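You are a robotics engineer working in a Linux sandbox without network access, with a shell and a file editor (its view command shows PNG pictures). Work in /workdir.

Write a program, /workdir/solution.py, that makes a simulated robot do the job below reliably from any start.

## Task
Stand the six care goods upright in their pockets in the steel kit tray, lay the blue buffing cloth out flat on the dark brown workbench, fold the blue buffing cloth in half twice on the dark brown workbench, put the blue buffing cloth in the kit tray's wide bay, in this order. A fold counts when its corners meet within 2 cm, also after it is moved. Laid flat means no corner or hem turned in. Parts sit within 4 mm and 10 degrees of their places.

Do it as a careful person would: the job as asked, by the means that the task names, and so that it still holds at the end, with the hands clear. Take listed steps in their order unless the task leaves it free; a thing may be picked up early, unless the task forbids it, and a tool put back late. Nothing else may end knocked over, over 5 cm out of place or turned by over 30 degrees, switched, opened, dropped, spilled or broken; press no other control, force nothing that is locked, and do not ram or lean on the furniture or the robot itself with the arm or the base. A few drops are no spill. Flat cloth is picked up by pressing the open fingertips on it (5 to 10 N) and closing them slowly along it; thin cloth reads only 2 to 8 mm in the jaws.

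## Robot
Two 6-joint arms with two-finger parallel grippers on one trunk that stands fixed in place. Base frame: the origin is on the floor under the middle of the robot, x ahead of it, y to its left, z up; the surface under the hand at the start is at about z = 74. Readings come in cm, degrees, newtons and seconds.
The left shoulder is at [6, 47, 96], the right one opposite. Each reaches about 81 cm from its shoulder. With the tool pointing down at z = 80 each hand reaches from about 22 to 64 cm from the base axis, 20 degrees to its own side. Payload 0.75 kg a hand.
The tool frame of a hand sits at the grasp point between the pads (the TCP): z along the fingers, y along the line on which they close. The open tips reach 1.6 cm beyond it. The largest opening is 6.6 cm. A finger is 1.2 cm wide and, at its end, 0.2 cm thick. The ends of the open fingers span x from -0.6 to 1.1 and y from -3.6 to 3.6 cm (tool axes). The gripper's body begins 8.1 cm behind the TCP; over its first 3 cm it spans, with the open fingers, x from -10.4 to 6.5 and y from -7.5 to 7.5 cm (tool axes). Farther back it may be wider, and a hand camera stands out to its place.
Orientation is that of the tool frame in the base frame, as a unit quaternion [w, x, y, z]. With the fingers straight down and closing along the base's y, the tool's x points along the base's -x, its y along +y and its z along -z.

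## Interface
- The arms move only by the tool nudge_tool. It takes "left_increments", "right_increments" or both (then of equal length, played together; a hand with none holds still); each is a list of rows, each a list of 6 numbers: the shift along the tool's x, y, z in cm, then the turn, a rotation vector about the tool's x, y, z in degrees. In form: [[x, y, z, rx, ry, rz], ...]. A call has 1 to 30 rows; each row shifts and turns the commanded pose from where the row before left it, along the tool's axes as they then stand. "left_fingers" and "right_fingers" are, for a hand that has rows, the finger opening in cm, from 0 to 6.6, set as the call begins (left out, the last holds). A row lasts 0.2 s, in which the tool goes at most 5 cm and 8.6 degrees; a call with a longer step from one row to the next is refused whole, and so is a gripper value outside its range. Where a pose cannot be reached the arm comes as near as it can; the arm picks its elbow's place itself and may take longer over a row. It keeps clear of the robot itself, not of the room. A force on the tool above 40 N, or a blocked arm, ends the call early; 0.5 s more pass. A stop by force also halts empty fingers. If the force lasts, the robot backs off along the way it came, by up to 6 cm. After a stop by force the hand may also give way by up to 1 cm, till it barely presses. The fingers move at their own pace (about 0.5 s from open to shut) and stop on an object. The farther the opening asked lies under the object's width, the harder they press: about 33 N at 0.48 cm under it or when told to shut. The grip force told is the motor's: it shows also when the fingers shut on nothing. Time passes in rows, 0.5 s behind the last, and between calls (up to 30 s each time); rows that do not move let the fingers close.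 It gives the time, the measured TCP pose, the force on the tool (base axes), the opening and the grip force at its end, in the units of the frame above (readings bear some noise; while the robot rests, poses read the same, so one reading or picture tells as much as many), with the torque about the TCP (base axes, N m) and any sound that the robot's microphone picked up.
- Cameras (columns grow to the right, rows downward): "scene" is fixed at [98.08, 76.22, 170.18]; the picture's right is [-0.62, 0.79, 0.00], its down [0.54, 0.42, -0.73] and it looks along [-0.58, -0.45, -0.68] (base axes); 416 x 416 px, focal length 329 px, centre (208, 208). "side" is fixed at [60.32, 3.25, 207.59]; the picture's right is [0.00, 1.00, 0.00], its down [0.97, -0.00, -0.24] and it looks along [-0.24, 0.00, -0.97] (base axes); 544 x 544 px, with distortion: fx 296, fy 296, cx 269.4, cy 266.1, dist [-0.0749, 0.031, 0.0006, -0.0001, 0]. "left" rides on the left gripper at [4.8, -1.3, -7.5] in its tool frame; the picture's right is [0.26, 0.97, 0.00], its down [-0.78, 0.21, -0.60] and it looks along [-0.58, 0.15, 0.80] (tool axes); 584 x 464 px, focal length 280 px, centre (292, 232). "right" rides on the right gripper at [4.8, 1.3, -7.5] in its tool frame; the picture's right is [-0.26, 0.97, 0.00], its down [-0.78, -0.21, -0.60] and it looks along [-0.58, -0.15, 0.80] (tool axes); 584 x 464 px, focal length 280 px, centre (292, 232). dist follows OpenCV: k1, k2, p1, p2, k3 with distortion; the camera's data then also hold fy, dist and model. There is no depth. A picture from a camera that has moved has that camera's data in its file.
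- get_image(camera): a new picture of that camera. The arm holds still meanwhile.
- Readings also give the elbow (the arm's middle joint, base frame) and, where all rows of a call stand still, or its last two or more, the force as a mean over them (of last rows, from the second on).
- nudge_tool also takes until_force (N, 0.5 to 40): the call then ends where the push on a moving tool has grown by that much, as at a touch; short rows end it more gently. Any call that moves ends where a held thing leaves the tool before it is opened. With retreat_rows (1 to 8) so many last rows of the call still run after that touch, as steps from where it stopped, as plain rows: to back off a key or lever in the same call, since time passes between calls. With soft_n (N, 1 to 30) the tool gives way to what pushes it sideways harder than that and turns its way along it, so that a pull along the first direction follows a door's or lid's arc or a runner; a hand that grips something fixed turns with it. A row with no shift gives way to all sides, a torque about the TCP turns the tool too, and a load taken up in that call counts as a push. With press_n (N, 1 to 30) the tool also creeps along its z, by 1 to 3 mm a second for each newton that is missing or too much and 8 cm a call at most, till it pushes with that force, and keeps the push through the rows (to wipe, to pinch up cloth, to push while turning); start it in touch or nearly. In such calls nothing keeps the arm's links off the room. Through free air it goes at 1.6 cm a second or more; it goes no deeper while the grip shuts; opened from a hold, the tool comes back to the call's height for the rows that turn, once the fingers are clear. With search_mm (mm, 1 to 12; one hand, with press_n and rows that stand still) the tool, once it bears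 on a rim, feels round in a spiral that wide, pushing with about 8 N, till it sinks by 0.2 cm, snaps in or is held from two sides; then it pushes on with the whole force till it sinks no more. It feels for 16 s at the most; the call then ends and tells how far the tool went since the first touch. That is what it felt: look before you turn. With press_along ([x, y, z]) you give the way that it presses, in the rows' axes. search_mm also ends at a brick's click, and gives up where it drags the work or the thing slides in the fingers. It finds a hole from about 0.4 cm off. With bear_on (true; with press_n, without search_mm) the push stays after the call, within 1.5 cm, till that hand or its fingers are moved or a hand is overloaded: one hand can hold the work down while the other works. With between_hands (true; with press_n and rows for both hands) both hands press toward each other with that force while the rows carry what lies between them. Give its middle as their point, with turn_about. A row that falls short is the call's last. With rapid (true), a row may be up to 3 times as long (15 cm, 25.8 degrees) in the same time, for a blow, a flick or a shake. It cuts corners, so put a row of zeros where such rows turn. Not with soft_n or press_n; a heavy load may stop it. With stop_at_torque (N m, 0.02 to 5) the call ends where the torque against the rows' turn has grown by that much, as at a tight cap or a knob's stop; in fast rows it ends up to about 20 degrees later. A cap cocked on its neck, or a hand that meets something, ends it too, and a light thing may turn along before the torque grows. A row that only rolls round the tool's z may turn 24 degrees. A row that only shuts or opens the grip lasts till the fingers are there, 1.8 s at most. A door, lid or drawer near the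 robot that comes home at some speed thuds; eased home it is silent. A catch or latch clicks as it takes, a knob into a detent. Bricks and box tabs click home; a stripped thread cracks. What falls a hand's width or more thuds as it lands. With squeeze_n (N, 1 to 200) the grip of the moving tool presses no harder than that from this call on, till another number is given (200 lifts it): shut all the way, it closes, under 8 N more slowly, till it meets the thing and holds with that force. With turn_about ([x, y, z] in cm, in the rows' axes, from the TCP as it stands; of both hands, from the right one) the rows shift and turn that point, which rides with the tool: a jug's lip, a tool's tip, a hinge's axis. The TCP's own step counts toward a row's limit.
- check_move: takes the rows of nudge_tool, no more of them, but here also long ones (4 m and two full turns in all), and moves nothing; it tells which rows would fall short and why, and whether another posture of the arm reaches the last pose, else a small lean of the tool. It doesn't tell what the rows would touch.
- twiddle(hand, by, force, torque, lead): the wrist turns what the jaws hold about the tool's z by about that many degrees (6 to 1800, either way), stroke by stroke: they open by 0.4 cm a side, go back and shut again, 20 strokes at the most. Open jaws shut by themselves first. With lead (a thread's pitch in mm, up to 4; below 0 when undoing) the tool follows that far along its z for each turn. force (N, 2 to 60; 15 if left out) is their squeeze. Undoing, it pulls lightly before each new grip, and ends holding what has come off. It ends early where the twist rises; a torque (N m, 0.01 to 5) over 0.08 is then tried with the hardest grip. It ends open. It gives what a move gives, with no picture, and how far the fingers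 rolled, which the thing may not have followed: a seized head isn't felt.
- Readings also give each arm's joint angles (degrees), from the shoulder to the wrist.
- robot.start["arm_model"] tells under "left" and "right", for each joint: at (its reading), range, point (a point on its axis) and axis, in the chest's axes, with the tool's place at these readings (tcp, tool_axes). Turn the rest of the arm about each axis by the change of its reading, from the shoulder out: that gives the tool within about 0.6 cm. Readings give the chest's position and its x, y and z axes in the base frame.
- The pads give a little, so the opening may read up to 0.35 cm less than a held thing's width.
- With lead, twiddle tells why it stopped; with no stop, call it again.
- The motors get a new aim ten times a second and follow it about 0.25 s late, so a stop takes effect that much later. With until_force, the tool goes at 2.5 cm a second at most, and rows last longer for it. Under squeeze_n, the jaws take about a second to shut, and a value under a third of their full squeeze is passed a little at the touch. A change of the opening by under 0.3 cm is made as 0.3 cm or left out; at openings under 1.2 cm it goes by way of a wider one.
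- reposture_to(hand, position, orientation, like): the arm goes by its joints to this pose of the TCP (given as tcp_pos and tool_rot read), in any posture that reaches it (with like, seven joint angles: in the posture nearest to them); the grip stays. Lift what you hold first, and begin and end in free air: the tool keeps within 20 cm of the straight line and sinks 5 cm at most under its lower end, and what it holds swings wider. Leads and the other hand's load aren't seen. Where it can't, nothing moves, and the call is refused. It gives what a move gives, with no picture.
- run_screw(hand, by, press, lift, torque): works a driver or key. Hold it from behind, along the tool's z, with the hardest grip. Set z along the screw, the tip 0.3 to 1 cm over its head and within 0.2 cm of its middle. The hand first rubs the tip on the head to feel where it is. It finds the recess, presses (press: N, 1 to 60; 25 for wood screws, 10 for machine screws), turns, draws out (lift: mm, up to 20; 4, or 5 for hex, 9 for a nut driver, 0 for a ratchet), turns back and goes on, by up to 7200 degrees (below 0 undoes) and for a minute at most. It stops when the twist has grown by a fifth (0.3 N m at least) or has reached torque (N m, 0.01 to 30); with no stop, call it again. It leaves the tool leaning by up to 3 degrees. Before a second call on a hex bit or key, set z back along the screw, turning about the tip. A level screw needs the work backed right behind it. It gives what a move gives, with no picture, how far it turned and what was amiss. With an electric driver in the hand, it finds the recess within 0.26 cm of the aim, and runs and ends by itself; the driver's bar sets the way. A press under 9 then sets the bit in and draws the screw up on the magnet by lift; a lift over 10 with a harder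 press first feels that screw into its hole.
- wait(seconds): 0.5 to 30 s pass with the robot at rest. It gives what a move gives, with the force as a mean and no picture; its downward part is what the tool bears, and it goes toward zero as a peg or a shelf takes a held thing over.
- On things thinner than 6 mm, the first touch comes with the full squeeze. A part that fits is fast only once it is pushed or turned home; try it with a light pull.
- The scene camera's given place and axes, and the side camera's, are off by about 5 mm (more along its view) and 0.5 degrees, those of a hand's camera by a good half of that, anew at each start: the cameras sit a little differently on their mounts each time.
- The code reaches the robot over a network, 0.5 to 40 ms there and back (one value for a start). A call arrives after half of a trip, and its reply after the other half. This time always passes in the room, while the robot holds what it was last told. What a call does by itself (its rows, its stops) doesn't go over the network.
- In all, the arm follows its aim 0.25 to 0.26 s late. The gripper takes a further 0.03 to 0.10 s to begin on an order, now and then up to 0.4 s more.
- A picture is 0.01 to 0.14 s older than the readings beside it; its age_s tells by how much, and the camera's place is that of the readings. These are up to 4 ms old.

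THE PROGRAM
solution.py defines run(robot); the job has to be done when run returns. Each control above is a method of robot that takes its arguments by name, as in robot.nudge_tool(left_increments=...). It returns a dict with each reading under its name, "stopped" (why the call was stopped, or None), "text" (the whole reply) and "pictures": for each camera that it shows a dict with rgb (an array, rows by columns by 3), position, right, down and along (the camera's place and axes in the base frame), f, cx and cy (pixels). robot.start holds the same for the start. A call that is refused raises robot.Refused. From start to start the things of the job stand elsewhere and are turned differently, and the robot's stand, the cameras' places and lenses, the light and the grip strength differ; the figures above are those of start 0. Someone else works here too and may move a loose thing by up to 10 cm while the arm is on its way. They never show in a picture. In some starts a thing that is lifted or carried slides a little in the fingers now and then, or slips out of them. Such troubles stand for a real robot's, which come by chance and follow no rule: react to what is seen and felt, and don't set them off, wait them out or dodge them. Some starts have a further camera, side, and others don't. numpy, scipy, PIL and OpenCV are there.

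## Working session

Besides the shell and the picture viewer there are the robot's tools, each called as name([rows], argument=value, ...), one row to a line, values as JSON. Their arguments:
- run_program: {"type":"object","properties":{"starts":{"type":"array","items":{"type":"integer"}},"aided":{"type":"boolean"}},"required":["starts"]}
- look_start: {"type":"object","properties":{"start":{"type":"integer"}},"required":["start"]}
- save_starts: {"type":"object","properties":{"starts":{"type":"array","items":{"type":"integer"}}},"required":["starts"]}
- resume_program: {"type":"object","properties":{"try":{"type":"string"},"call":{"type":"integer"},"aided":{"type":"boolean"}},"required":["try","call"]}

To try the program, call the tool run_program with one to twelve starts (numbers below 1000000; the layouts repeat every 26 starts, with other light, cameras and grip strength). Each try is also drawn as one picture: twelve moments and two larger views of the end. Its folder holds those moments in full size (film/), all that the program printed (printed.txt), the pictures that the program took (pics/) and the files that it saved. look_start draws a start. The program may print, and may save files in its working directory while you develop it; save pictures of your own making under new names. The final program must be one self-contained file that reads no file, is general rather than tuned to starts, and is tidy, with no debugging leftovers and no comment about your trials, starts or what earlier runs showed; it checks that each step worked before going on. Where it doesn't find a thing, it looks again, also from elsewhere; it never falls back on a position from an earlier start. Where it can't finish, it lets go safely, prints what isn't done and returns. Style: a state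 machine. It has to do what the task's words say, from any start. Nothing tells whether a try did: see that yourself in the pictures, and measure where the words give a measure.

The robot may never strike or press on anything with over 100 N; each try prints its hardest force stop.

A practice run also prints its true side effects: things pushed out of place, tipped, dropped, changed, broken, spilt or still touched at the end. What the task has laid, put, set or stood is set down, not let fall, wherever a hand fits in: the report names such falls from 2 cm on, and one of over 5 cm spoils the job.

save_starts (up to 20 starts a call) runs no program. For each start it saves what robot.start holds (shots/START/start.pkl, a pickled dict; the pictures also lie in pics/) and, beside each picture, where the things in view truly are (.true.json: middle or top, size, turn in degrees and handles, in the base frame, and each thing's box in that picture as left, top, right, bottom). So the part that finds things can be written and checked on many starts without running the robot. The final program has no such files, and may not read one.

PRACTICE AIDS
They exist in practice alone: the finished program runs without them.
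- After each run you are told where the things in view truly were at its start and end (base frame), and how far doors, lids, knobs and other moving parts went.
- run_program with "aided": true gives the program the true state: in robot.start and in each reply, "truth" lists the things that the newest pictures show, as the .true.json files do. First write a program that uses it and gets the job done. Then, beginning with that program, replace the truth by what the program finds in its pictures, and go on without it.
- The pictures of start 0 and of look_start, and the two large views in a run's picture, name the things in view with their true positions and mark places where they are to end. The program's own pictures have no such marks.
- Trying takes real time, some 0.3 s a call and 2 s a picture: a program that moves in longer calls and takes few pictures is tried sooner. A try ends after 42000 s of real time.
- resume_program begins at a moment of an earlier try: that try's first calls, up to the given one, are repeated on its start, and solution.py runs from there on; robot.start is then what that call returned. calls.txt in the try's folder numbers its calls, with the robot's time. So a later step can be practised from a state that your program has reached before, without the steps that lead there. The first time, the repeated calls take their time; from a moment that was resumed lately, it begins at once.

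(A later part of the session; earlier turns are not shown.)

```bash
cd /workdir && for d in runs/180_start32* runs/180_start39*; do echo == $d; grep -nE "PLAN|TROUBLE|UPRIGHT|Error|STATE|state" $d/out.txt | cut -c1-170 | head -70; done
```

```text
== runs/180_start32
15:[41 96s] PLAN jar left lean 20 askew 0 width 4.9 pocket 2 [62.52 13.66 76.  ] -> [28.11 34.99 74.4 ] cost 5.8
28:[61 122s]   UPRIGHT [ 0.21  0.15 -0.17  0.04 -1.65  0.56] [ 1.4 -0.5 -2.5]
33:[71 133s] PLAN brush left lean 0 askew 0 width 1.6 pocket 0 [46.92  4.05 76.5 ] -> [41.98 35.4  74.4 ] cost 5.9
46:[90 155s]   UPRIGHT [ 0.09 -0.02  0.06 -0.34 -1.93  0.1 ] [-0.4  0.6  0.5]
51:[100 166s] PLAN bar left lean 0 askew 0 width 2.2 pocket 4 [53.23 22.88 77.1 ] -> [33.28 33.17 74.4 ] cost 0.2
64:[123 190s]   UPRIGHT [ 0.21  0.06  0.16  0.38 -2.94  0.08] [ 0.6 -0.4 -1.3]
69:[133 199s] PLAN bottle left lean 0 askew 0 width 3.2 pocket None [59.52 32.73 78.4 ] -> [54. 33. 74.] cost 0.0
77:[153 219s] PLAN bottle left lean 0 askew 0 width 3.2 pocket None [54.13 32.74 78.4 ] -> [54. 33. 74.] cost 0.0
85:[172 237s] PLAN bottle left lean 0 askew 0 width 3.2 pocket None [54.05 33.05 78.4 ] -> [54. 33. 74.] cost 0.0
93:[191 255s] PLAN bottle left lean 0 askew 0 width 3.2 pocket None [54.11 32.94 78.4 ] -> [54. 33. 74.] cost 0.0
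101:[210 273s] PLAN bottle left lean 0 askew 0 width 3.2 pocket None [54.08 33.02 78.4 ] -> [54. 33. 74.] cost 0.0
109:[229 289s] PLAN bottle left lean 0 askew 0 width 3.2 pocket None [54.   33.11 78.4 ] -> [54. 33. 74.] cost 0.0
117:[248 306s] PLAN bottle left lean 0 askew 0 width 3.2 pocket None [54.05 33.12 78.4 ] -> [54. 33. 74.] cost 0.0
125:[267 322s] PLAN bottle left lean 0 askew 0 width 3.2 pocket None [54.11 33.1  78.4 ] -> [54. 33. 74.] cost 0.0
133:[286 339s] PLAN bottle left lean 0 askew 0 width 3.2 pocket None [54.02 33.23 78.4 ] -> [54. 33. 74.] cost 0.0
141:[307 358s] PLAN bottle left lean 0 askew 0 width 3.2 pocket None [54.01 33.17 78.4 ] -> [54. 33. 74.] cost 0.0
149:[328 376s] PLAN bottle left lean 0 askew 0 width 3.2 pocket None [54.09 33.12 78.4 ] -> [54. 33. 74.] cost 0.0
157:[348 394s] PLAN bottle left lean 0 askew 0 width 3.2 pocket None [54.   32.94 78.4 ] -> [54. 33. 74.] cost 0.0
162:[358 403s] TROUBLE grip the bottle has left the fingers
177:[371 419s] PLAN bottle left lean 0 askew 0 width 3.2 pocket None [54.39 33.14 78.4 ] -> [54. 25. 74.] cost 0.0
185:[393 444s] PLAN bottle left lean 0 askew 0 width 3.2 pocket None [53.79 25.06 78.4 ] -> [54. 25. 74.] cost 0.0
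193:[412 461s] PLAN block left lean 48 askew 0 width 2.8 pocket None [61.7   3.75 76.3 ] -> [34.  3. 74.] cost 4.3
201:[431 482s] PLAN block left lean 0 askew 0 width 5.0 pocket 1 [34.05  2.69 76.3 ] -> [37.48 35.3  74.4 ] cost 6.4
214:[451 507s]   UPRIGHT [-0.31  0.06 -1.03  0.56  0.55 -0.26] [-7.3  2.  20.4]
222:[459 516s]   UPRIGHT [-0.27 -0.05 -0.1  -0.59 -0.19 -0.03] [ 1.9 -0.8 -1.6]
227:[469 528s] PLAN bar right lean 35 askew 0 width 2.2 pocket None [ 67.73 -14.64  77.1 ] -> [34.  3. 74.] cost 3.3
235:[498 563s] PLAN bar left lean 0 askew 0 width 2.2 pocket 3 [34.18  3.06 77.1 ] -> [33.16 37.02 74.4 ] cost 1.1
248:[522 599s]   UPRIGHT [-0.02 -0.16 -0.2   1.35 -0.01  0.  ] [-1.5 -0.7  0.4]
303:[595 724s] TROUBLE cramped [ 39.82 -29.89  74.  ]
== runs/180_start39
14:[41 89s] PLAN jar left lean 10 askew 0 width 4.9 pocket 2 [46.95 -0.52 76.  ] -> [28.93 38.29 74.4 ] cost 5.1
27:[64 119s]   UPRIGHT [ 0.14  0.06  0.12  0.47  0.03 -0.13] [ 1.9 -1.1 -1.5]
32:[74 128s] PLAN bar left lean 0 askew 0 width 2.2 pocket 4 [45.51 11.09 77.1 ] -> [34.21 36.24 74.4 ] cost 0.4
45:[93 151s]   UPRIGHT [ 0.15  0.01 -0.09  1.96 -0.15  0.18] [ 1.8 -1.6 -1. ]
50:[103 161s] PLAN bar left lean 20 askew 0 width 2.2 pocket 3 [55.99  8.39 77.1 ] -> [34.31 40.1  74.4 ] cost 2.2
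63:[122 185s]   UPRIGHT [ 0.09 -0.23 -0.63 -2.96 -1.14 -0.01] [ 1.5  0.1 -1.7]
71:[130 196s]   UPRIGHT [ 0.18 -0.12  0.32  1.43 -0.63 -0.21] [ 1.4  0.6 -2.2]
76:[140 206s] PLAN bottle left lean 0 askew 0 width 3.2 pocket None [55.49 26.32 78.4 ] -> [56. 35. 74.] cost 0.0
84:[160 228s] PLAN bottle left lean 0 askew 0 width 3.2 pocket None [56.24 34.8  78.4 ] -> [56. 35. 74.] cost 0.0
92:[179 246s] PLAN bottle left lean 0 askew 0 width 3.2 pocket None [56.03 34.99 78.4 ] -> [56. 35. 74.] cost 0.0
100:[202 266s] PLAN bottle left lean 0 askew 0 width 3.2 pocket None [55.97 35.04 78.4 ] -> [56. 35. 74.] cost 0.0
108:[221 284s] PLAN bottle left lean 0 askew 0 width 3.2 pocket None [56.06 34.94 78.4 ] -> [56. 35. 74.] cost 0.0
116:[240 300s] PLAN bottle left lean 0 askew 0 width 3.2 pocket None [56.06 34.96 78.4 ] -> [56. 35. 74.] cost 0.0
124:[259 318s] PLAN bottle left lean 0 askew 0 width 3.2 pocket None [55.96 35.04 78.4 ] -> [56. 35. 74.] cost 0.0
132:[285 340s] PLAN bottle left lean 0 askew 0 width 3.2 pocket None [55.93 34.9  78.4 ] -> [56. 35. 74.] cost 0.0
140:[310 363s] PLAN bottle left lean 0 askew 0 width 3.2 pocket None [56.32 34.95 78.4 ] -> [56. 35. 74.] cost 0.0
148:[335 386s] PLAN bottle left lean 0 askew 0 width 3.2 pocket None [56.   34.89 78.4 ] -> [56. 35. 74.] cost 0.0
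156:[362 409s] PLAN bottle left lean 0 askew 0 width 3.2 pocket None [55.94 34.92 78.4 ] -> [56. 35. 74.] cost 0.0
164:[388 432s] PLAN bottle left lean 0 askew 0 width 3.2 pocket None [56.28 35.01 78.4 ] -> [56. 35. 74.] cost 0.0
172:[413 456s] PLAN bottle left lean 0 askew 0 width 3.2 pocket None [56.33 34.9  78.4 ] -> [56. 35. 74.] cost 0.0
180:[438 479s] PLAN bottle left lean 0 askew 0 width 3.2 pocket None [56.24 34.85 78.4 ] -> [56. 35. 74.] cost 0.0
188:[463 502s] PLAN block left lean 35 askew 0 width 5.0 pocket None [68.27 17.08 76.31] -> [36.  5. 74.] cost 3.1
196:[484 526s] PLAN block left lean 0 askew 0 width 5.0 pocket 1 [36.25  4.7  76.3 ] -> [38.64 38.14 74.4 ] cost 6.0
209:[507 550s]   UPRIGHT [ 0.13 -0.08  0.27 -1.45 -0.26  0.11] [ 1.5  0.1 -0.8]
214:[517 560s] PLAN brush right lean 0 askew 0 width 1.6 pocket None [51.67 -8.9  76.5 ] -> [36.  5. 74.] cost 0.6
222:[541 589s] PLAN brush left lean 0 askew 0 width 1.6 pocket 0 [35.96  4.95 76.5 ] -> [43.  37.9 74.4] cost 7.0
235:[564 624s]   UPRIGHT [  0.45   0.16  -0.34   1.25 -12.2   -0.62] [-1.4  1.   8.1]
243:[572 633s]   UPRIGHT [  0.38   0.1   -0.09   0.5  -12.86  -1.61] [-2.2  1.5  7.8]
251:[580 642s]   UPRIGHT [ 0.02  0.17 -0.32  1.36 -0.69 -1.53] [-1.2 -0.3  9.2]
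380:[792 1025s] TROUBLE spread the cloth has left the fingers
382:[794 1031s] TROUBLE back_off there is no room to draw the cloth out
```

```bash
cd /workdir && cat src/f_plan.py
```

```text
# ---------------------------------------------------------------- what stands where, and how to move it

BIN_TOP, BIN_HALF, HEAP_TOP = 85.7, 14.0, 80.0
PLATE_FRONT, PLATE_TOP = 18.3, 84.0


@functools.lru_cache(maxsize=None)
def gripper_cloud(opening):
    """Points all over the gripper and the wrist, in the tool frame."""
    parts = [box_points(np.linspace(-10.4, 6.5, 12), np.linspace(-7.5, 7.5, 11), (-8.1,)),
             box_points((-10.4, 6.5), np.linspace(-7.5, 7.5, 11), (-9.6, -11.1)),
             round_points(*[(4.5, z) for z in (-14, -17, -20, -23)])[::3]]
    for side in (-1, 1):
        sections = finger_points(side, opening).reshape(3, 4, 3)
        for a, b in zip(sections, sections[1:]):
            corners = np.linspace(a, b, 8)
            parts += [corners.reshape(-1, 3), ((corners[:, :2] + corners[:, 2:]) / 2).reshape(-1, 3)]
    return np.vstack(parts)


def distance_chart(mask):
    """For each cell of the bench's chart, the distance in cm to the nearest cell of the mask."""
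    return np.minimum(cv2.distanceTransform((~mask).astype(np.uint8), cv2.DIST_L2, 3) * BENCH_CHART.cell, 99)


def on_chart(chart, points):
    """Values of a chart of the bench under the points."""
    index = np.clip(np.round(BENCH_CHART.cells(points)), 0, np.array(BENCH_CHART.shape[::-1]) - 1).astype(int)
    return chart[index[..., 1], index[..., 0]]


class World:
    """What is known to stand on the bench."""

    def __init__(self, tray):
        self.tray, self.tray_doubt = tray, np.zeros((3, 3))
        self.things, self.cramped = [], []
        self.bare = np.zeros(BENCH_CHART.shape, bool)
        self.to_bin = self.to_cloth = self.to_any = self.room = distance_chart(self.bare)

    def chart(self, views):
        """Note where the bench is bare, and where the bin and the cloth are."""
        self.bare = np.any([bench_grain(view)[1] > 0 for view in views], axis=0)
        points = BENCH_CHART.points(BENCH)

        def covered_by(colour):
            seen = np.any([(sample(view.likeness(colour), view.project(points)) > 0.5) & view.shows(view.project(points))
                           for view in views], axis=0)
            return cv2.morphologyEx((seen & ~self.bare).astype(np.uint8), cv2.MORPH_OPEN, np.ones((7, 7), np.uint8)) > 0

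        self.to_bin = distance_chart(covered_by("orange")) - 2.5
        self.to_cloth = distance_chart(covered_by("blue") & (ndimage.binary_fill_holes(
            cv2.morphologyEx(self.bare.astype(np.uint8), cv2.MORPH_CLOSE, np.ones((25, 25), np.uint8)))))

    def chart_rim(self, views):
        """Find the bin's pale rim, which juts out well beyond its foot."""
        pixels = [view.project(BENCH_CHART.points(BIN_TOP - 1.2)) for view in views]
        shown = [view.shows(own) for view, own in zip(views, pixels)]
        glow = [sample(np.clip(tint[..., 0] - tint[..., 1] - 0.25, 0, 0.3) * np.clip(tint[..., 2], 0, 2), own)
                for view, own in zip(views, pixels) for tint in [view.tint - view.bench_tint.astype(np.float32)]]
        glow = np.float32(sum(np.multiply(glow, shown)) / (sum(shown) + 0.5))
        x, y = np.meshgrid(np.arange(-2, 22, BENCH_CHART.cell), np.arange(-16, 16, BENCH_CHART.cell))
        inside = np.minimum(x, BIN_HALF - np.abs(y))
        match = cv2.matchTemplate(glow, np.float32(np.sign(inside) * (np.abs(inside) < 1.2)), cv2.TM_CCORR)
        row, column = np.unravel_index(match.argmax(), match.shape)
        x, y, _ = np.moveaxis(BENCH_CHART.points(0) - BENCH_CHART.points(0)[row, column] - (2, 16, 0), 2, 0)
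        rim = (x > 0) & (np.abs(y) < BIN_HALF)
        P('  rim', match.max(), BENCH_CHART.points(0)[row, column] + (2, 16, 0))
        self.to_bin = distance_chart(rim) - 0.8 if (self.to_bin[rim] < 0).any() else self.to_bin - 5

    def chart_room(self, views, cloth):
        """Note the open bench on which the cloth may be laid, and how far each place is from what stands there."""
        bare = np.any([bench_grain(view)[1] > 0 for view in views], axis=0)
        self.bare = self.bare | bare
        points = BENCH_CHART.points(BENCH)
        tray = (np.abs(self.tray.local(points)[..., :2]) < TRAY_HALF).all(2)
        free = ndimage.binary_fill_holes(cv2.morphologyEx((bare | cloth).astype(np.uint8), cv2.MORPH_CLOSE, np.ones((15, 15)))) & ~tray
        rags = np.any([(sample(view.likeness("yellow"), view.project(points)) > 0.5) & view.shows(view.project(points)) for view in views], 0)
        rags = ndimage.binary_opening(rags & ~bare & ~ndimage.binary_dilation(tray, iterations=40), iterations=3)
        self.to_cloth = distance_chart(rags)
        standing = [np.linalg.norm(points - thing.middle, axis=2) < 5 for thing in self.things if thing.pocket is None]
        standing = np.any([tray, rags, self.to_bin < 2, points[..., 0] < PLATE_FRONT, *standing], 0)
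        self.to_any, self.room = distance_chart(standing), distance_chart(standing | ~free)

    def surface(self):
        """Where the bench is, going by its bare parts."""
        seen = cv2.morphologyEx(self.bare.astype(np.uint8), cv2.MORPH_OPEN, np.ones((15, 15), np.uint8))
        return cv2.fillConvexPoly(np.zeros_like(seen), cv2.convexHull(cv2.findNonZero(seen)), 1) > 0

    def tray_touched(self, by=1.0):
        self.tray_doubt = self.tray_doubt + np.diag((by * vec(0.3, 0.3, 1.0)) ** 2)

    def move_tray(self, tray):
        for thing in self.things:
            if thing.pocket is not None:
                thing.pose = tray @ self.tray.inverse() @ thing.pose
        self.tray = tray

    def track_tray(self, view):
        """Fit a hand's view to the tray, and move the tray by its likely share of the misfit.

        Returns the tray as it stands relative to that camera and how unsure its pockets' place is, or None."""
        view, read = copy.copy(view), view.pose
        for thing in self.things:
            if thing.pocket is not None:
                view.hide(thing.points, 4)
        goods = np.max([view.likeness(colour) for colour in ("red", "yellow", "green", "pink", "blue")], axis=0) > 0.7
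        view.hidden = view.hidden | cv2.dilate(cv2.erode(goods.astype(np.uint8), np.ones((5, 5))), np.ones((15, 15)))
        lever = -np.column_stack([np.eye(6)[:, :2], np.append(np.radians(np.cross(UP, read.p - self.tray.p)), UP)])
        scatter = np.linalg.inv(spread(0.2, 0.2, 0.15, 0.4, 0.4, 0.4)) + lever @ self.tray_doubt @ lever.T
        fits = []
        for shift in [np.zeros(3)] + [0.6 * direction(angle) for angle in range(0, 360, 60)]:
            view.pose = read
            share, information = fit_view(view, self.tray.shifted(shift), np.linalg.inv(scatter), (12, 8, 5, 3, 3))
            fits.append((share - 0.05 * norm(shift), shift, view.pose, information))
            if share > 0.85:
                break
        share, shift, pose, information = max(fits, key=lambda fit: fit[0])
        P('  tray share %.2f' % share, len(fits), len(visible_edges(view, self.tray)[0]), shift, read.twist_to(pose))
        if share < 0.68:
            return None
        seen = read @ pose.inverse() @ self.tray.shifted(shift)
        x, y, yaw = self.tray_doubt @ lever.T @ np.linalg.solve(scatter, read.twist_to(pose))
        noise = np.linalg.inv(information + 1e-3 * np.eye(6))
        self.tray_doubt = self.tray_doubt - self.tray_doubt @ lever.T @ np.linalg.solve(scatter + noise, lever @ self.tray_doubt)
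        self.move_tray(self.tray.moved(vec(x + shift[0], y + shift[1], 0, 0, 0, yaw)))
        swing = np.hstack([np.eye(3), np.radians(np.cross(np.eye(3), seen.apply((STRIP, 0, FOAM)) - read.p)).T])[:2]
        return seen, np.sqrt(np.trace(swing @ np.linalg.inv(np.linalg.inv(scatter) + information) @ swing.T))

    @staticmethod
    def on_bench(point):
        return 14 < point[0] < 88 and -60 < point[1] < 84

    def level_at(self, point):
        """The height of the surface under a point."""
        x, y, _ = self.tray.local(point)
        return BENCH if abs(x) > TRAY_HALF[0] or abs(y) > TRAY_HALF[1] else FOAM if x < STRIP_EDGE else FLOOR

    def pocket_pose(self, number, yaw=0.0):
        return Pose(np.append(POCKETS[number][1], FLOOR), about_z(yaw))

    def in_pocket(self, number, checked=False):
        return Thing(KINDS[POCKETS[number][0]], self.tray @ self.pocket_pose(number), number, checked)

    def gaps(self, points, without=None):
        """The least distance of the points from each thing that is in the way."""
        local = self.tray.local(points)
        walls = np.maximum(np.abs((np.abs(local[:, :2]) - TRAY_HALF + 0.2).max(1)) - 0.2, local[:, 2] - RIM)
        foam = solid_distances(local - vec(STRIP, 0, BENCH), vec(3.55, 12, FOAM - BENCH))
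        columns = np.maximum(np.hypot(points[:, 0] - 6, np.abs(points[:, 1]) - 47) - 14, points[:, 2] - 98)
        gaps = [points[:, 2] - BENCH, walls, foam, np.minimum(np.maximum(points[:, 0] - PLATE_FRONT, points[:, 2] - PLATE_TOP), columns),
                np.maximum(on_chart(self.to_bin, points), points[:, 2] - BIN_TOP),
                np.maximum(on_chart(self.to_cloth, points), points[:, 2] - HEAP_TOP) + 0.3]
        return np.array([gap.min() for gap in gaps + [t.distances(points) for t in self.things if t is not without]])

    def carrying_path(self, start, end, cloud, without):
        """Poses from start to end, each as low as lets the cloud pass over everything."""
        twist = start.twist_to(end)
        shares = np.linspace(0, 1, int(max(norm(twist[:3]) / 1.5, norm(twist[3:]) / 8)) + 3)
        poses, rises = [start.toward(end, share) for share in shares], []
        for pose in poses:
            points = pose.apply(cloud)
            rises.append(next((rise for rise in range(14) if self.gaps(points + rise * UP, without).min() > 1.0), 14))
        rises = ndimage.maximum_filter1d(rises, 3)
        steps = np.abs(np.subtract.outer(range(len(poses)), range(len(poses))))
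        return [pose.shifted(rise * UP) for pose, rise in zip(poses, (rises - 1.2 * steps).max(1))]


def entry_poses(kind, way, steepness):
    """Poses that take a thing into its pocket, relative to its seat: tilted, it dips the corner that lies
    toward heading `way` in, leans it against the walls there, and rights itself along them."""
    toward = np.sign(direction(way).round(3)) if kind.symmetry else direction(way)
    corner = toward * kind.size / 2
    slope = steepness * toward * np.minimum((0.6 if kind.symmetry else 0.8) / kind.size, 0.27)
    dip = 0.6 * steepness
    poses = []
    for tilt, inward, depth in ((1, -0.25, -0.7), (1, -0.25, dip), (1, 0.22, dip), (0, 0.18, 1.0)):
        R = turn(tilt * np.degrees(np.arctan(norm(slope))) * np.cross(UP, unit(slope)))
        poses.append(Pose(corner - R @ corner + inward * toward + (FOAM - FLOOR - depth) * UP, R))
    return poses


class Transfer:
    """One way to move a thing: with which arm and grasp (the tool in the thing's frame), and where to.

    Fingers that close `askew` to the thing's faces turn it by that much."""

    def __init__(self, arm, thing, tool, width, askew):
        self.arm, self.thing, self.width, self.askew = arm, thing, width, askew
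        self.approach = thing.pose.inverse() @ tool
        self.grasp = Pose(thing.pose.p, about_z(askew) @ thing.pose.R).inverse() @ tool
        self.wide, self.loose = min(OPEN, width + 2.6 + abs(askew) / 15), min(OPEN, width + 0.8)
        self.target = self.pocket = self.joints = None
        self.cost = 0.0

    def standoff(self, tool):
        """The tool lifted until its fingertips are above the thing."""
        points = (tool @ self.grasp.inverse()).apply(self.thing.kind.points)
        return tool.shifted((points[:, 2].max() + 1.5 - tool.apply(finger_points(1, 0))[:, 2].min()) * UP)

    def way_in(self):
        """The tool high above the thing, just above it, and at the grasp."""
        tool = self.thing.pose @ self.approach
        standoff = self.standoff(tool)
        return standoff.shifted(max(85 - standoff.apply(GRIPPER)[:, 2].min(), 0) * UP), standoff, tool

    def viewpoint(self, blank):
        """Joints near the way in from which the hand's camera sees the whole thing."""
        arm, view = self.arm, copy.copy(blank)
        for q in itertools.chain([arm.joints_for(self.way_in()[0], self.joints)], arm.viewpoints(self.thing.middle, (23, 27, 32, 38))):
            if q is not None:
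                view.pose = arm.camera_at(q)[0]
                if view.frames(view.project(self.thing.points), 25).all():
                    return q
        raise Trouble("the %s cannot be seen from nearby" % self.thing.kind.name)

    def station(self, world, tool, opening, headroom=8):
        """Joints and cost of having the hand at a pose, or None where it cannot come or does not fit."""
        q = self.arm.joints_for(tool, np.zeros(6))
        if q is None or abs(q[5]) > 160 or self.arm.joints_for(tool.shifted(headroom * UP), q) is None:
            return None
        gaps = world.gaps(tool.apply(gripper_cloud(opening)), self.thing)
        if gaps.min() < 0.12:
            return None
        strain = 0.1 * max(30 - q[2], 0) + 0.1 * max(22 - q[4], 0) + 0.5 * max(q[1] - 65, 0)
        return q, 3 * (np.maximum(1.3 - gaps, 0) ** 2).sum() + strain

    def path(self, world, start, end, held):
        cloud = np.vstack([gripper_cloud(self.width), held.apply(self.thing.kind.points[::2])])
        return world.carrying_path(start, end, cloud, self.thing)

    def to(self, world, target, pocket=None):
        """This transfer ending at a target pose, or None."""
        station = self.station(world, target @ self.grasp, self.loose if pocket is not None else self.wide)
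        if station is None:
            return None
        transfer = copy.copy(self)
        transfer.target, transfer.pocket = target, pocket
        transfer.cost += station[1] + norm(turn_of(target.R @ self.thing.pose.R.T)) / 150
        return transfer

    def entries(self, world, held):
        """The ways into the pocket that the hand has room for, the best first."""
        kind, found = self.thing.kind, []
        for way, steepness in itertools.product(range(45, 405, 90 if kind.symmetry else 45), (1.0, 0.7, 0.4)):
            poses = entry_poses(kind, way, steepness)
            stations = [self.station(world, self.target @ pose @ held.inverse(), self.width, 0) for pose in poses]
            if all(stations):
                found.append((max(cost for _, cost in stations) + 12 * (1 - steepness), poses))
        return [poses for _, poses in sorted(found, key=lambda entry: entry[0])]

    def passable(self, world):
        start, end = (tool.shifted(3.2 * UP) for tool in (self.thing.pose @ self.approach, self.target @ self.grasp))
        joints = self.arm.line(self.path(world, start, end, self.grasp.inverse()), 3.0, seed=self.joints)
        return joints is not None and all(q[4] > 11 and abs(q[3]) < 100 for q in joints)


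def grasps(world, arm, thing, leans, askews=(0,), stretch=0.0):
    """The transfers that can take a thing up as it stands or lies, the easiest first.

    At a `stretch` of 1 the fingertips take it high up and at its near end."""
    kind, axes = thing.kind, thing.pose.R
    if not kind.symmetry and abs(axes[2, 2]) > 0.7:
        outward = heading(thing.middle - arm.shoulder)
        closings, askews = [(outward + yaw, kind.size[0]) for yaw in range(0, 360, 15)], (0,)
    else:
        level = [(np.cross(axes[:, 2], UP), kind.size[0])] if not kind.symmetry else \
            [(axes[:, i], kind.size[i]) for i in (0, 1) if abs(axes[2, i]) < 0.4]
        closings = [(heading(axis) + side, width) for axis, width in level for side in (-90, 90)]
    found = []
    for (yaw, width), lean, askew in itertools.product(closings, leans, askews):
        if askew and width > 3:
            continue
        pad = thing.pose.apply(kind.grip * UP) if thing.upright else thing.middle
        pad[2] = max(pad[2], thing.points[:, 2].min() + 1.6)
        R = pointing_down(yaw + askew, lean)
        length = np.abs(direction(yaw) @ axes) @ kind.size if kind.symmetry else 0.0
        nearer = max(length / 2 - 1.0 - 0.3 * width * abs(np.tan(np.radians(askew))), 0)
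        pad += stretch * ((kind.high_grip - kind.grip) * UP * thing.upright - nearer * direction(yaw) - 0.35 * R[:, 2])
        tool = Pose(pad - R @ PAD, R)
        transfer = Transfer(arm, thing, tool, width, askew)
        station = transfer.station(world, tool, transfer.wide)
        if station is not None:
            transfer.joints, transfer.lean = station[0], lean
            transfer.cost = station[1] + abs(lean) / 12 + abs(askew) / 5 + 3.0 * (width > 5.2) + abs(station[0][5]) / 200
            found.append(transfer)
    return sorted(found, key=lambda transfer: transfer.cost)


def cheapest(world, transfers):
    ranked = sorted((transfer for transfer in transfers if transfer), key=lambda transfer: transfer.cost)
    return next((transfer for transfer in ranked[:12] if transfer.passable(world)), None)


def plan_stowing(world, arm, thing):
    """A transfer that takes a standing thing straight to a free pocket of its kind, or None."""
    taken = [other.pocket for other in world.things if other is not thing]
    pockets = [n for n, pocket in enumerate(POCKETS) if pocket[0] == thing.kind.name and n not in taken]
    if not thing.upright:
        return None
    return cheapest(world, [grasp.to(world, world.tray @ world.pocket_pose(n, yaw), n)
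                            for grasp in grasps(world, arm, thing, (0, 10, 20))[:8] for n in pockets
                            for yaw in range(0, 360, thing.kind.symmetry or 45)])


def free_spots(world, thing, home, limit):
    """Places on the bench with room for a thing and within `limit` of `home`, the handiest first."""
    roomy = distance_chart(~ndimage.binary_closing(world.bare, iterations=4))
    spots = []
    for xy in box_points(np.arange(28, 78, 2.0), np.arange(-25, 72, 2.0), (0,))[:, :2]:
        reach, way = norm(xy - home), norm(xy - thing.middle[:2])
        if reach < limit:
            gap = world.gaps(np.append(xy, BENCH + 2)[None], thing)[1:].min()
            room = min(gap, on_chart(roomy, xy) + 2)
            if room > 6 or (way < 7 and gap > 4.5):
                spots.append((max(reach - 53, 0) + max(28 - reach, 0) + 0.5 * max(10 - room, 0) + way / 15, xy))
    return [xy for _, xy in sorted(spots, key=lambda spot: spot[0])]


def plan_standing(world, options, posture, home, limit=np.inf):
    """A transfer with one of these grasps that rests their thing in a posture on the bench near `home`, or None."""
    thing = options[0].thing
    for xy in free_spots(world, thing, home, limit)[:120]:
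        transfer = cheapest(world, [
            grasp.to(world, resting(thing.kind, about_z(yaw + heading(thing.pose.R[:, 0])) @ posture, xy).pose)
            for grasp in options if norm(xy - grasp.arm.shoulder[:2]) < 76 for yaw in range(0, 360, 15)])
        if transfer:
            return transfer
    return None


def plan_staging(world, arms, thing, stretch):
    """A transfer that stands a thing where the left hand takes it more easily, or None."""
    home = arms[0].shoulder[:2]
    options = [grasp for arm in arms
               for grasp in grasps(world, arm, thing, (-45, -30, 0, 15, 25, 30, 35, 40, 44, 48, 51, 54, 57, 60),
                                   (0, -15, 15, -28, 28, -38, 38) if thing.upright else (0,), stretch)[:6 if thing.upright else 16]]
    limit = max(norm(thing.middle[:2] - home) - 1.5, 56) if thing.upright else np.inf
    posture = np.eye(3) if thing.pose.R[2, 2] > -0.5 else turn((0, 90, 0))
    return plan_standing(world, options, posture, home, limit) if options else None


def plan_next(world, arms, things):
    """The next transfer: straight into a pocket if that can be done, else to a better place on the bench."""
    nearest = sorted(things, key=lambda thing: norm(thing.middle - arms[0].shoulder))
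    lowest = sorted(nearest, key=lambda thing: thing.kind.size[2])
    plans = itertools.chain((plan_stowing(world, arms[0], thing) for thing in lowest),
                            (plan_staging(world, arms, thing, stretch) for stretch in (0, 0.5, 1) for thing in nearest))
    return next((plan for plan in plans if plan), None)
```

```bash
cd /workdir && cat src/j_job.py
```

```text
# ---------------------------------------------------------------- the job

# x, y, z, heading of the camera, lean
SURVEY_POSES = ((42, 20, 106, -25, 20), (40, 50, 106, 10, 20), (40, 8, 108, -90, 10), (34, 8, 108, -150, -15))
MORE_SURVEY_POSES = ((50, 35, 104, 0, 10), (36, 50, 106, -90, 0), (40, 20, 106, 90, 0), (36, 30, 106, 180, -10))
RIGHT_POSES = ((40, -12, 104, 45, 0), (36, -25, 102, -40, -10), (40, -14, 102, 140, 0), (44, -4, 100, 30, 30),
               (34, -18, 106, -110, 0))


class Machine:
    """A state machine. Each state is a method that returns the next one; after trouble, `recover` names it."""

    def __init__(self):
        self.attempts = collections.Counter()

    def run(self, state):
        while state:
            try:
                state = state()
            except Exception as trouble:
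                print("Trouble in step '%s': %s" % (state.__name__, trouble))
                state = self.recover(state)

    def attempt(self, what, limit):
        """Count a try at something; false once it has been tried too often."""
        self.attempts[what] += 1
        return self.attempts[what] <= limit


class Job(Machine):
    """Gets to know the bench and the arms, and stands the goods in their pockets."""

    def __init__(self, robot):
        super().__init__()
        self.body = Body(robot)
        self.left, self.right = self.body.arms
        self.calibration = self.world = self.grain = self.blank = None
        self.transfer = self.held = None

    def visit(self, arm, poses):
        """Look from those of the poses, all high above the bench, that are in reach."""
        views = []
        for x, y, z, yaw, lean in poses:
            q = arm.joints_for(Pose([x, y, z], pointing_down(yaw, lean)), np.zeros(6))
            if q is not None:
                self.body.travel(arm, q, fingers=OPEN)
                views.append(self.body.look(arm))
        return views

    # getting to know the bench and the arms

    def wake(self):
        for arm in self.body.arms:
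            self.body.synchronise(arm)
        return self.find_tray

    @staticmethod
    def calibrated(arm):
        return arm.mount is not arm.given_mount

    def guess_tray(self):
        """The tray's rough place by the fixed cameras, or by the left hand's if they do not show it well."""
        for arm in self.body.arms:
            self.body.park(arm)
        guesses = [search_tray(self.body.picture(camera)) for camera in self.body.fixed_cameras]
        if max(score for score, _ in guesses) < 0.3 or not self.attempt("tray by the fixed cameras", 2):
            self.attempts["tray by the fixed cameras"] = 0
            guesses = [search_tray(view) for view in self.visit(self.left, MORE_SURVEY_POSES)]
        return max(guesses, key=lambda guess: guess[0])[1]

    def find_tray(self):
        for arm in self.body.arms:
            arm.errors[:] = 0
        self.calibration = Calibration(self.body.arms, self.guess_tray())
        return self.calibrate_left

    def calibrate_left(self):
        """Learn the left arm's faults from how it sees the tray from several sides."""
        arm, calibration = self.left, self.calibration
        self.blank = self.body.look(arm)
        views, options, good = [self.blank], calibration.viewpoints(arm, self.blank), 0
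        while good < 5:
            if not options or len(views) > good + 3:
                raise Trouble("the tray is not where it was seen")
            q, _ = options.pop(int(np.argmax([calibration.gain(arm, *option) for option in options])))
            self.body.travel(arm, q, fingers=OPEN)
            views.append(self.body.look(arm))
            align_view(views[-1], calibration.tray)
            share, information = fit_view(views[-1], calibration.tray)
            good += share > 0.7 and calibration.add(arm, views[-1], information)
        arm.mount = fit_mount(arm, views)
        self.world = World(calibration.tray)
        return self.survey

    def calibrate_right(self):
        """Learn the right arm's faults from the bench's mottle, as the left hand's camera charted it."""
        arm = self.right
        self.body.park(self.left)
        views, good = self.visit(arm, RIGHT_POSES), 0
        for view in views:
            view.pose = arm.camera_at(view.q)[0]
            matches, information = fit_to_bench(view, self.grain)
            good += matches >= 12 and self.calibration.add(arm, view, information, of_tray=False)
        if good < 3:
            raise Trouble("the right hand's camera does not know the bench again")
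        arm.mount = fit_mount(arm, views)
        self.body.park(arm)
        return self.choose

    def locate_tray(self):
        """Look at the whole tray with the empty left hand, and find it anew if it has been moved. Returns the view."""
        arm, world = self.left, self.world
        self.body.park(self.right)
        for tries in range(4):
            places = list(itertools.islice(arm.viewpoints(world.tray.apply([STRIP / 2, 0, FOAM]), (28, 33, 38), 87), 8))
            if not places:
                break
            self.body.travel(arm, places[tries * 3 % len(places)], fingers=OPEN)
            view = self.body.look(arm)
            world.tray_touched()
            if world.track_tray(view):
                return view
            world.move_tray(search_tray(view, world.tray.p[:2] - 34, world.tray.p[:2] + 34)[1])
            world.tray_touched(3)
            if world.track_tray(view):
                return view
            world.move_tray(self.guess_tray())
        raise Trouble("the tray is not found")

    # the goods

    def seated(self, view, pocket):
        """The good that a view shows standing in a pocket, or None."""
        world, view = self.world, copy.copy(view)
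        thing = world.in_pocket(pocket)
        seat, distance = thing.pose, norm(thing.middle - view.pose.p)
        for other in world.things:
            if other.pocket not in (None, pocket) and norm(other.middle - view.pose.p) < distance:
                view.hide(other.points, 2)
        if view.shows(view.project(thing.points[thing.points[:, 2] > FOAM])).mean() < 0.5:
            return None
        thing.fit(view, np.eye(3), (0.2, 0.2, 0.4, 2, 2, 2), 0.5)
        miss = seat.twist_to(thing.pose)
        P('  seated', pocket, '%.2f %.2f' % (thing.score, thing.sharpness), miss)
        least = 0.3 if any(other.pocket == pocket and other.checked for other in world.things) else 0.62
        return thing if thing.score > least and norm(miss[:2]) < 0.7 and miss[2] < 0.6 and norm(miss[3:5]) < 9 else None

    def identify(self, views):
        """Work out from the views which goods stand in their pockets and where the others are."""
        world = self.world
        world.things = [world.in_pocket(pocket, True) for pocket in range(len(POCKETS))
                        if any(self.seated(view, pocket) for view in views)]
        for name, kind in KINDS.items():
            placed = [thing for thing in world.things if thing.kind is kind]
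            lacking, loose = sum(pocket[0] == name for pocket in POCKETS) - len(placed), []
            for upright in (True, False):
                if sum(thing.score > 0.8 for thing in loose) < lacking:
                    for level, view in itertools.product((BENCH, FLOOR, FOAM), views):
                        loose += spot(view, kind, lambda p: world.on_bench(p) and world.level_at(p) == level, level, upright)
                    loose = distinct([thing for thing in loose if thing.score > 0.6
                                      and all(norm(thing.middle - other.middle) > 3 for other in placed)], views)
            world.things += loose[:lacking]

    def survey(self):
        """Find the tray and all the goods, in their pockets or not."""
        views = [self.locate_tray()] + self.visit(self.left, SURVEY_POSES)
        if self.grain is None:
            grains = [bench_grain(view) for view in views]
            self.grain = sum(grain for grain, _ in grains) / np.maximum(sum(bare for _, bare in grains), 1)
        self.identify(views)
        if len(self.world.things) < len(POCKETS):
            views += self.visit(self.left, MORE_SURVEY_POSES)
            self.identify(views)
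        self.world.chart(views)
        for t in self.world.things: P(t.kind.name, t.pocket, round(t.score, 2), t.middle, round(heading(t.pose.R[:, 0])), t.upright)
        return self.choose if self.calibrated(self.right) else self.calibrate_right

    def choose(self):
        loose = [thing for thing in self.world.things if thing.pocket is None and self.attempts[thing.kind.name] < 14]
        self.transfer = plan_next(self.world, self.body.arms, loose)
        if self.transfer is None:
            done = sum(thing.pocket is not None for thing in self.world.things) == len(POCKETS)
            return None if done or not self.attempt("look for more goods", 2) else self.survey
        self.attempts[self.transfer.thing.kind.name] += 1
        t = self.transfer; P('PLAN', t.thing.kind.name, t.arm.side, 'lean', t.lean, 'askew', t.askew, 'width', t.width, 'pocket', t.pocket, t.thing.middle, '->', t.target.p, 'cost %.1f' % t.cost)
        return self.approach

    def approach(self):
        """Bring the open hand near the thing and look at it closely."""
        transfer, body = self.transfer, self.body
        arm, thing = transfer.arm, transfer.thing
        body.park(body.other(arm))
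        body.rise(arm)
        body.travel(arm, transfer.viewpoint(self.blank), 85, transfer.wide)
        view, before = body.look(arm), thing.pose
        others = spot(view, thing.kind, lambda p: norm(p - thing.middle) < 4, thing.points[:, 2].min(), thing.upright)
        thing.refit(view)
        P('  close look %.2f' % thing.score, before.twist_to(thing.pose), [round(o.score, 2) for o in others])
        if others and others[0].score > max(thing.score + 0.03, 0.7):
            thing.pose = others[0].pose
            return self.choose
        if thing.score < 0.55:
            raise Trouble("the %s is not where it was seen" % thing.kind.name)
        if any(arm.joints_for(tool, transfer.joints) is None for tool in transfer.way_in()):
            return self.choose
        return self.grip

    def grip(self):
        """Lower the fingers round the thing, shut them and lift it a little."""
        transfer, body = self.transfer, self.body
        arm, thing = transfer.arm, transfer.thing
        high, standoff, tool = transfer.way_in()
        body.travel(arm, arm.joints_for(high, transfer.joints), 85)
        body.move(arm, [standoff], 2.0)
        body.settle([arm], 0.4)
        view = body.look(arm)
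        P('  standoff %.2f %.2f' % (view.shows(view.project(thing.points)).mean(), thing.agreement(view)))
        if view.shows(view.project(thing.points)).mean() > 0.5 and thing.agreement(view) < 0.35:
            raise Trouble("the %s is not under the hand" % thing.kind.name)
        body.move(arm, [tool], 1.0)
        before = thing.pose
        thing.fit(body.look(arm), np.eye(3), (1, 1, 0.2, 0.3, 0.3, 5 * bool(thing.kind.symmetry) + 0.1), 0.6)
        P('  at grasp %.2f %.2f' % (thing.score, thing.sharpness), before.twist_to(thing.pose), 'tool miss', arm.tool.twist_to(thing.pose @ transfer.approach))
        if thing.score < 0.45:
            raise Trouble("the %s is not between the fingers" % thing.kind.name)
        tool = thing.pose @ transfer.approach
        if norm(arm.tool.p - tool.p) > 0.3 and arm.joints_for(tool) is not None:
            body.move(arm, [tool], 0.6, free=False)
            body.settle([arm], 0.3)
        body.fingers([arm], 0.0, squeeze_n=thing.kind.squeeze)
        P('  gripped', arm.opening, arm.grip, arm.tool.twist_to(tool))
        if not transfer.width - 0.6 < arm.opening < transfer.width + 0.5 + abs(transfer.askew) / 20:
            raise Trouble("the fingers did not close on the %s" % thing.kind.name)
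        if transfer.askew:
            thing.pose = resting(thing.kind, about_z(transfer.askew) @ thing.pose.R, thing.middle[:2]).pose
            return self.release
        self.held = transfer.grasp.inverse()
        body.move(arm, [arm.tool_at(arm.goal).shifted(3.0 * UP)], 1.0, free=False)
        self.look_at_held()
        return self.carry

    def holds(self):
        return self.held is not None and self.transfer.arm.opening > self.transfer.width - 0.7

    def look_at_held(self, pocket=None):
        """Measure how the thing sits in the fingers, also with its foot in a pocket; returns the view."""
        arm, kind = self.transfer.arm, self.transfer.thing.kind
        if not self.holds():
            raise Trouble("the %s has left the fingers" % kind.name)
        view, tool = self.body.look(arm), arm.tool
        thing = Thing(kind, None, pocket).at(tool @ self.held).refit_held(view, tool)
        before = self.held
        if thing.score > 0.45:
            self.held = tool.inverse() @ thing.pose
        LOG[-1]['held'] = (kind.name, thing.pose.p, thing.pose.R)
        P('  held %.2f %.2f' % (thing.score, thing.sharpness), before.twist_to(self.held), arm.opening)
        view.hide(thing.points, 5)
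        return view

    def carry(self):
        transfer = self.transfer
        arm = transfer.arm
        end = (transfer.target @ self.held.inverse()).shifted((3.6 if transfer.pocket is not None else 2.0) * UP)
        joints = arm.line(transfer.path(self.world, arm.tool_at(arm.goal), end, self.held), 2.2)
        if joints is None:
            high = arm.joints_for(end.shifted(6 * UP), np.zeros(6))
            if high is None:
                raise Trouble("the %s hand cannot carry the %s there" % (arm.side, transfer.thing.kind.name))
            self.body.rise(arm, 90)
            self.body.travel(arm, high, 90)
            self.body.move(arm, [end], 2.0)
        else:
            self.body.follow({arm: joints})
        return self.set_down if transfer.pocket is None else self.seat

    def set_down(self):
        """Stand the held thing on the bench."""
        transfer, body = self.transfer, self.body
        arm, kind = transfer.arm, transfer.thing.kind
        self.look_at_held()
        tool = transfer.target @ self.held.inverse()
        if self.world.gaps(tool.apply(gripper_cloud(transfer.width)), transfer.thing).min() < -0.5:
            raise Trouble("the %s has swung round in the fingers" % kind.name)
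        body.move(arm, [tool.shifted(1.0 * UP)], 1.2)
        body.settle([arm], 0.3)
        body.move(arm, [tool.shifted(-0.35 * UP)], 0.4, free=False)
        transfer.thing.pose = resting(kind, transfer.target.R, (arm.tool @ self.held).apply(kind.middle)[:2]).pose
        P('  set down', (arm.tool @ self.held).p, arm.force)
        return self.release

    def seat(self):
        """Line the held thing up over its pocket by sight and ease it in, a corner first."""
        transfer, body, world = self.transfer, self.body, self.world
        arm, place = transfer.arm, world.tray.inverse() @ transfer.target
        tool_for = lambda pose: seat @ pose @ self.held.inverse()
        straight = lambda height: tool_for(Pose(height * UP, np.eye(3)))
        height = lambda: seat.local((arm.tool @ self.held).p)[2]
        seat = transfer.target
        for tries in range(5):
            world.tray_touched(1.0 if tries else 0.5)
            sighting = world.track_tray(self.look_at_held())
            for rise in (7, 12):
                if (not sighting or sighting[1] > 0.12) and arm.joints_for(straight(rise)) is not None:
                    body.move(arm, [straight(rise)], 2.0)
                    sighting = world.track_tray(self.look_at_held()) or sighting
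            if not sighting:
                raise Trouble("the tray is not where it was seen")
            seat, transfer.target = sighting[0] @ place, world.tray @ place
            entries = transfer.entries(world, self.held)
            if not entries:
                break
            above, *inward = entries[tries // 2 % len(entries)]
            body.move(arm, [tool_for(above.shifted(0.8 * UP))], 1.6)
            body.move(arm, [tool_for(above)], 0.5)
            sighting = world.track_tray(self.look_at_held()) or sighting
            seat = sighting[0] @ place
            P('  ABOVE', len(entries), turn_of(above.R), (seat.inverse() @ arm.tool @ self.held).twist_to(above), 'doubt %.2f' % sighting[1])
            body.move(arm, [tool_for(inward[0])], 0.3, free=False)
            P('  DIP', (seat.inverse() @ arm.tool @ self.held).twist_to(inward[0]), arm.force)
            body.move(arm, [tool_for(pose) for pose in inward[1:]], 0.35, free=False)
            self.look_at_held(transfer.pocket)
            P('  UPRIGHT', (seat.inverse() @ arm.tool @ self.held).twist_to(inward[-1]), arm.force)
            if height() < 1.55 and (arm.tool @ self.held).R[2, 2] > 0.985:
                lowest = max(0.05, FOAM + 0.1 - straight(0).apply(finger_points(1, 0))[:, 2].min())
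                body.move(arm, [straight(0.7), straight(min(lowest, 0.7))], 0.4, free=False)
                P('  HOME %.2f' % lowest, (seat.inverse() @ arm.tool @ self.held).p, arm.force)
                if height() < lowest + 0.6:
                    transfer.thing.pose, transfer.thing.pocket = transfer.target, transfer.pocket
                    return self.release
            body.move(arm, [arm.tool_at(arm.goal).shifted(2.4 * UP)], 0.6, free=False)
        raise Trouble("the %s does not go into its pocket" % transfer.thing.kind.name)

    def release(self):
        """Let go and back off; what was put in a pocket is checked."""
        transfer, body = self.transfer, self.body
        arm = transfer.arm
        body.fingers([arm], transfer.wide if transfer.pocket is None else transfer.loose)
        self.held = None
        body.move(arm, [transfer.standoff(arm.tool_at(arm.goal))], 1.2, free=False)
        body.rise(arm)
        if transfer.pocket is not None:
            body.fingers([arm], OPEN)
            close = body.look(arm)
            views = (close, self.locate_tray())
            P('  TRUE', [(t['centre'], t['yaw'], t['tilt']) for t in true(transfer.thing.kind.name)], self.world.tray.p)
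            if not any(self.seated(view, transfer.pocket) for view in views):
                raise Trouble("the %s does not sit in its pocket" % transfer.thing.kind.name)
            transfer.thing.checked = True
        return self.choose

    def put_aside(self):
        """Stand the held thing somewhere on the bench, or else lay it there, to be taken anew."""
        transfer = copy.copy(self.transfer)
        arm = transfer.arm
        foot = (arm.tool @ self.held).apply(transfer.thing.kind.points)[:, 2].min()
        self.body.move(arm, [arm.tool_at(arm.goal).shifted(max(RIM + 0.4 - foot, 0) * UP)], 0.8, free=False)
        self.look_at_held()
        transfer.thing.pose, transfer.joints = arm.tool @ self.held, arm.goal
        transfer.grasp = transfer.approach = self.held.inverse()
        R = transfer.thing.pose.R
        for posture in (np.eye(3), turn(np.degrees(np.arcsin(R[2, 2])) * unit(np.cross(UP, R[:, 2]))) @ R):
            plan = plan_standing(self.world, [transfer], posture, self.left.shoulder[:2])
            if plan:
                self.transfer = plan
                return self.carry
        return self.let_down

    def let_down(self):
        """Lower the held thing onto whatever is under it."""
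        transfer, held, self.held = self.transfer, self.held, None
        tool = transfer.arm.tool_at(transfer.arm.goal)
        points = tool.apply(np.vstack([gripper_cloud(transfer.width), held.apply(transfer.thing.kind.points)]))
        depth = next(depth for depth in itertools.count(0, 0.3) if self.world.gaps(points - depth * UP, transfer.thing).min() < 0.3)
        self.body.move(transfer.arm, [tool.shifted(-depth * UP)], 1.0, free=False)
        return self.back_off

    # when a step fails

    def recover(self, state):
        going_on = self.attempt("trouble", 30)
        if self.holds():
            return self.put_aside if going_on and state != self.put_aside else self.let_down
        return self.back_off if going_on else None

    def let_go(self):
        """Open the hand that worked last, and lift both hands clear."""
        self.held = None
        for arm in self.body.arms:
            if arm.tool.p[2] < 90 and self.transfer and arm is self.transfer.arm:
                self.body.fingers([arm], max(arm.opening, self.transfer.loose))
            self.body.rise(arm)

    def back_off(self):
        self.let_go()
        return self.survey if self.world else self.find_tray

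    def withdraw(self):
        self.let_go()
        for arm in self.body.arms:
            self.body.park(arm)

    def undone(self):
        filled = [thing.pocket for thing in self.world.things] if self.world else []
        return ["stand the %s in its pocket" % pocket[0] for number, pocket in enumerate(POCKETS) if number not in filled]
```

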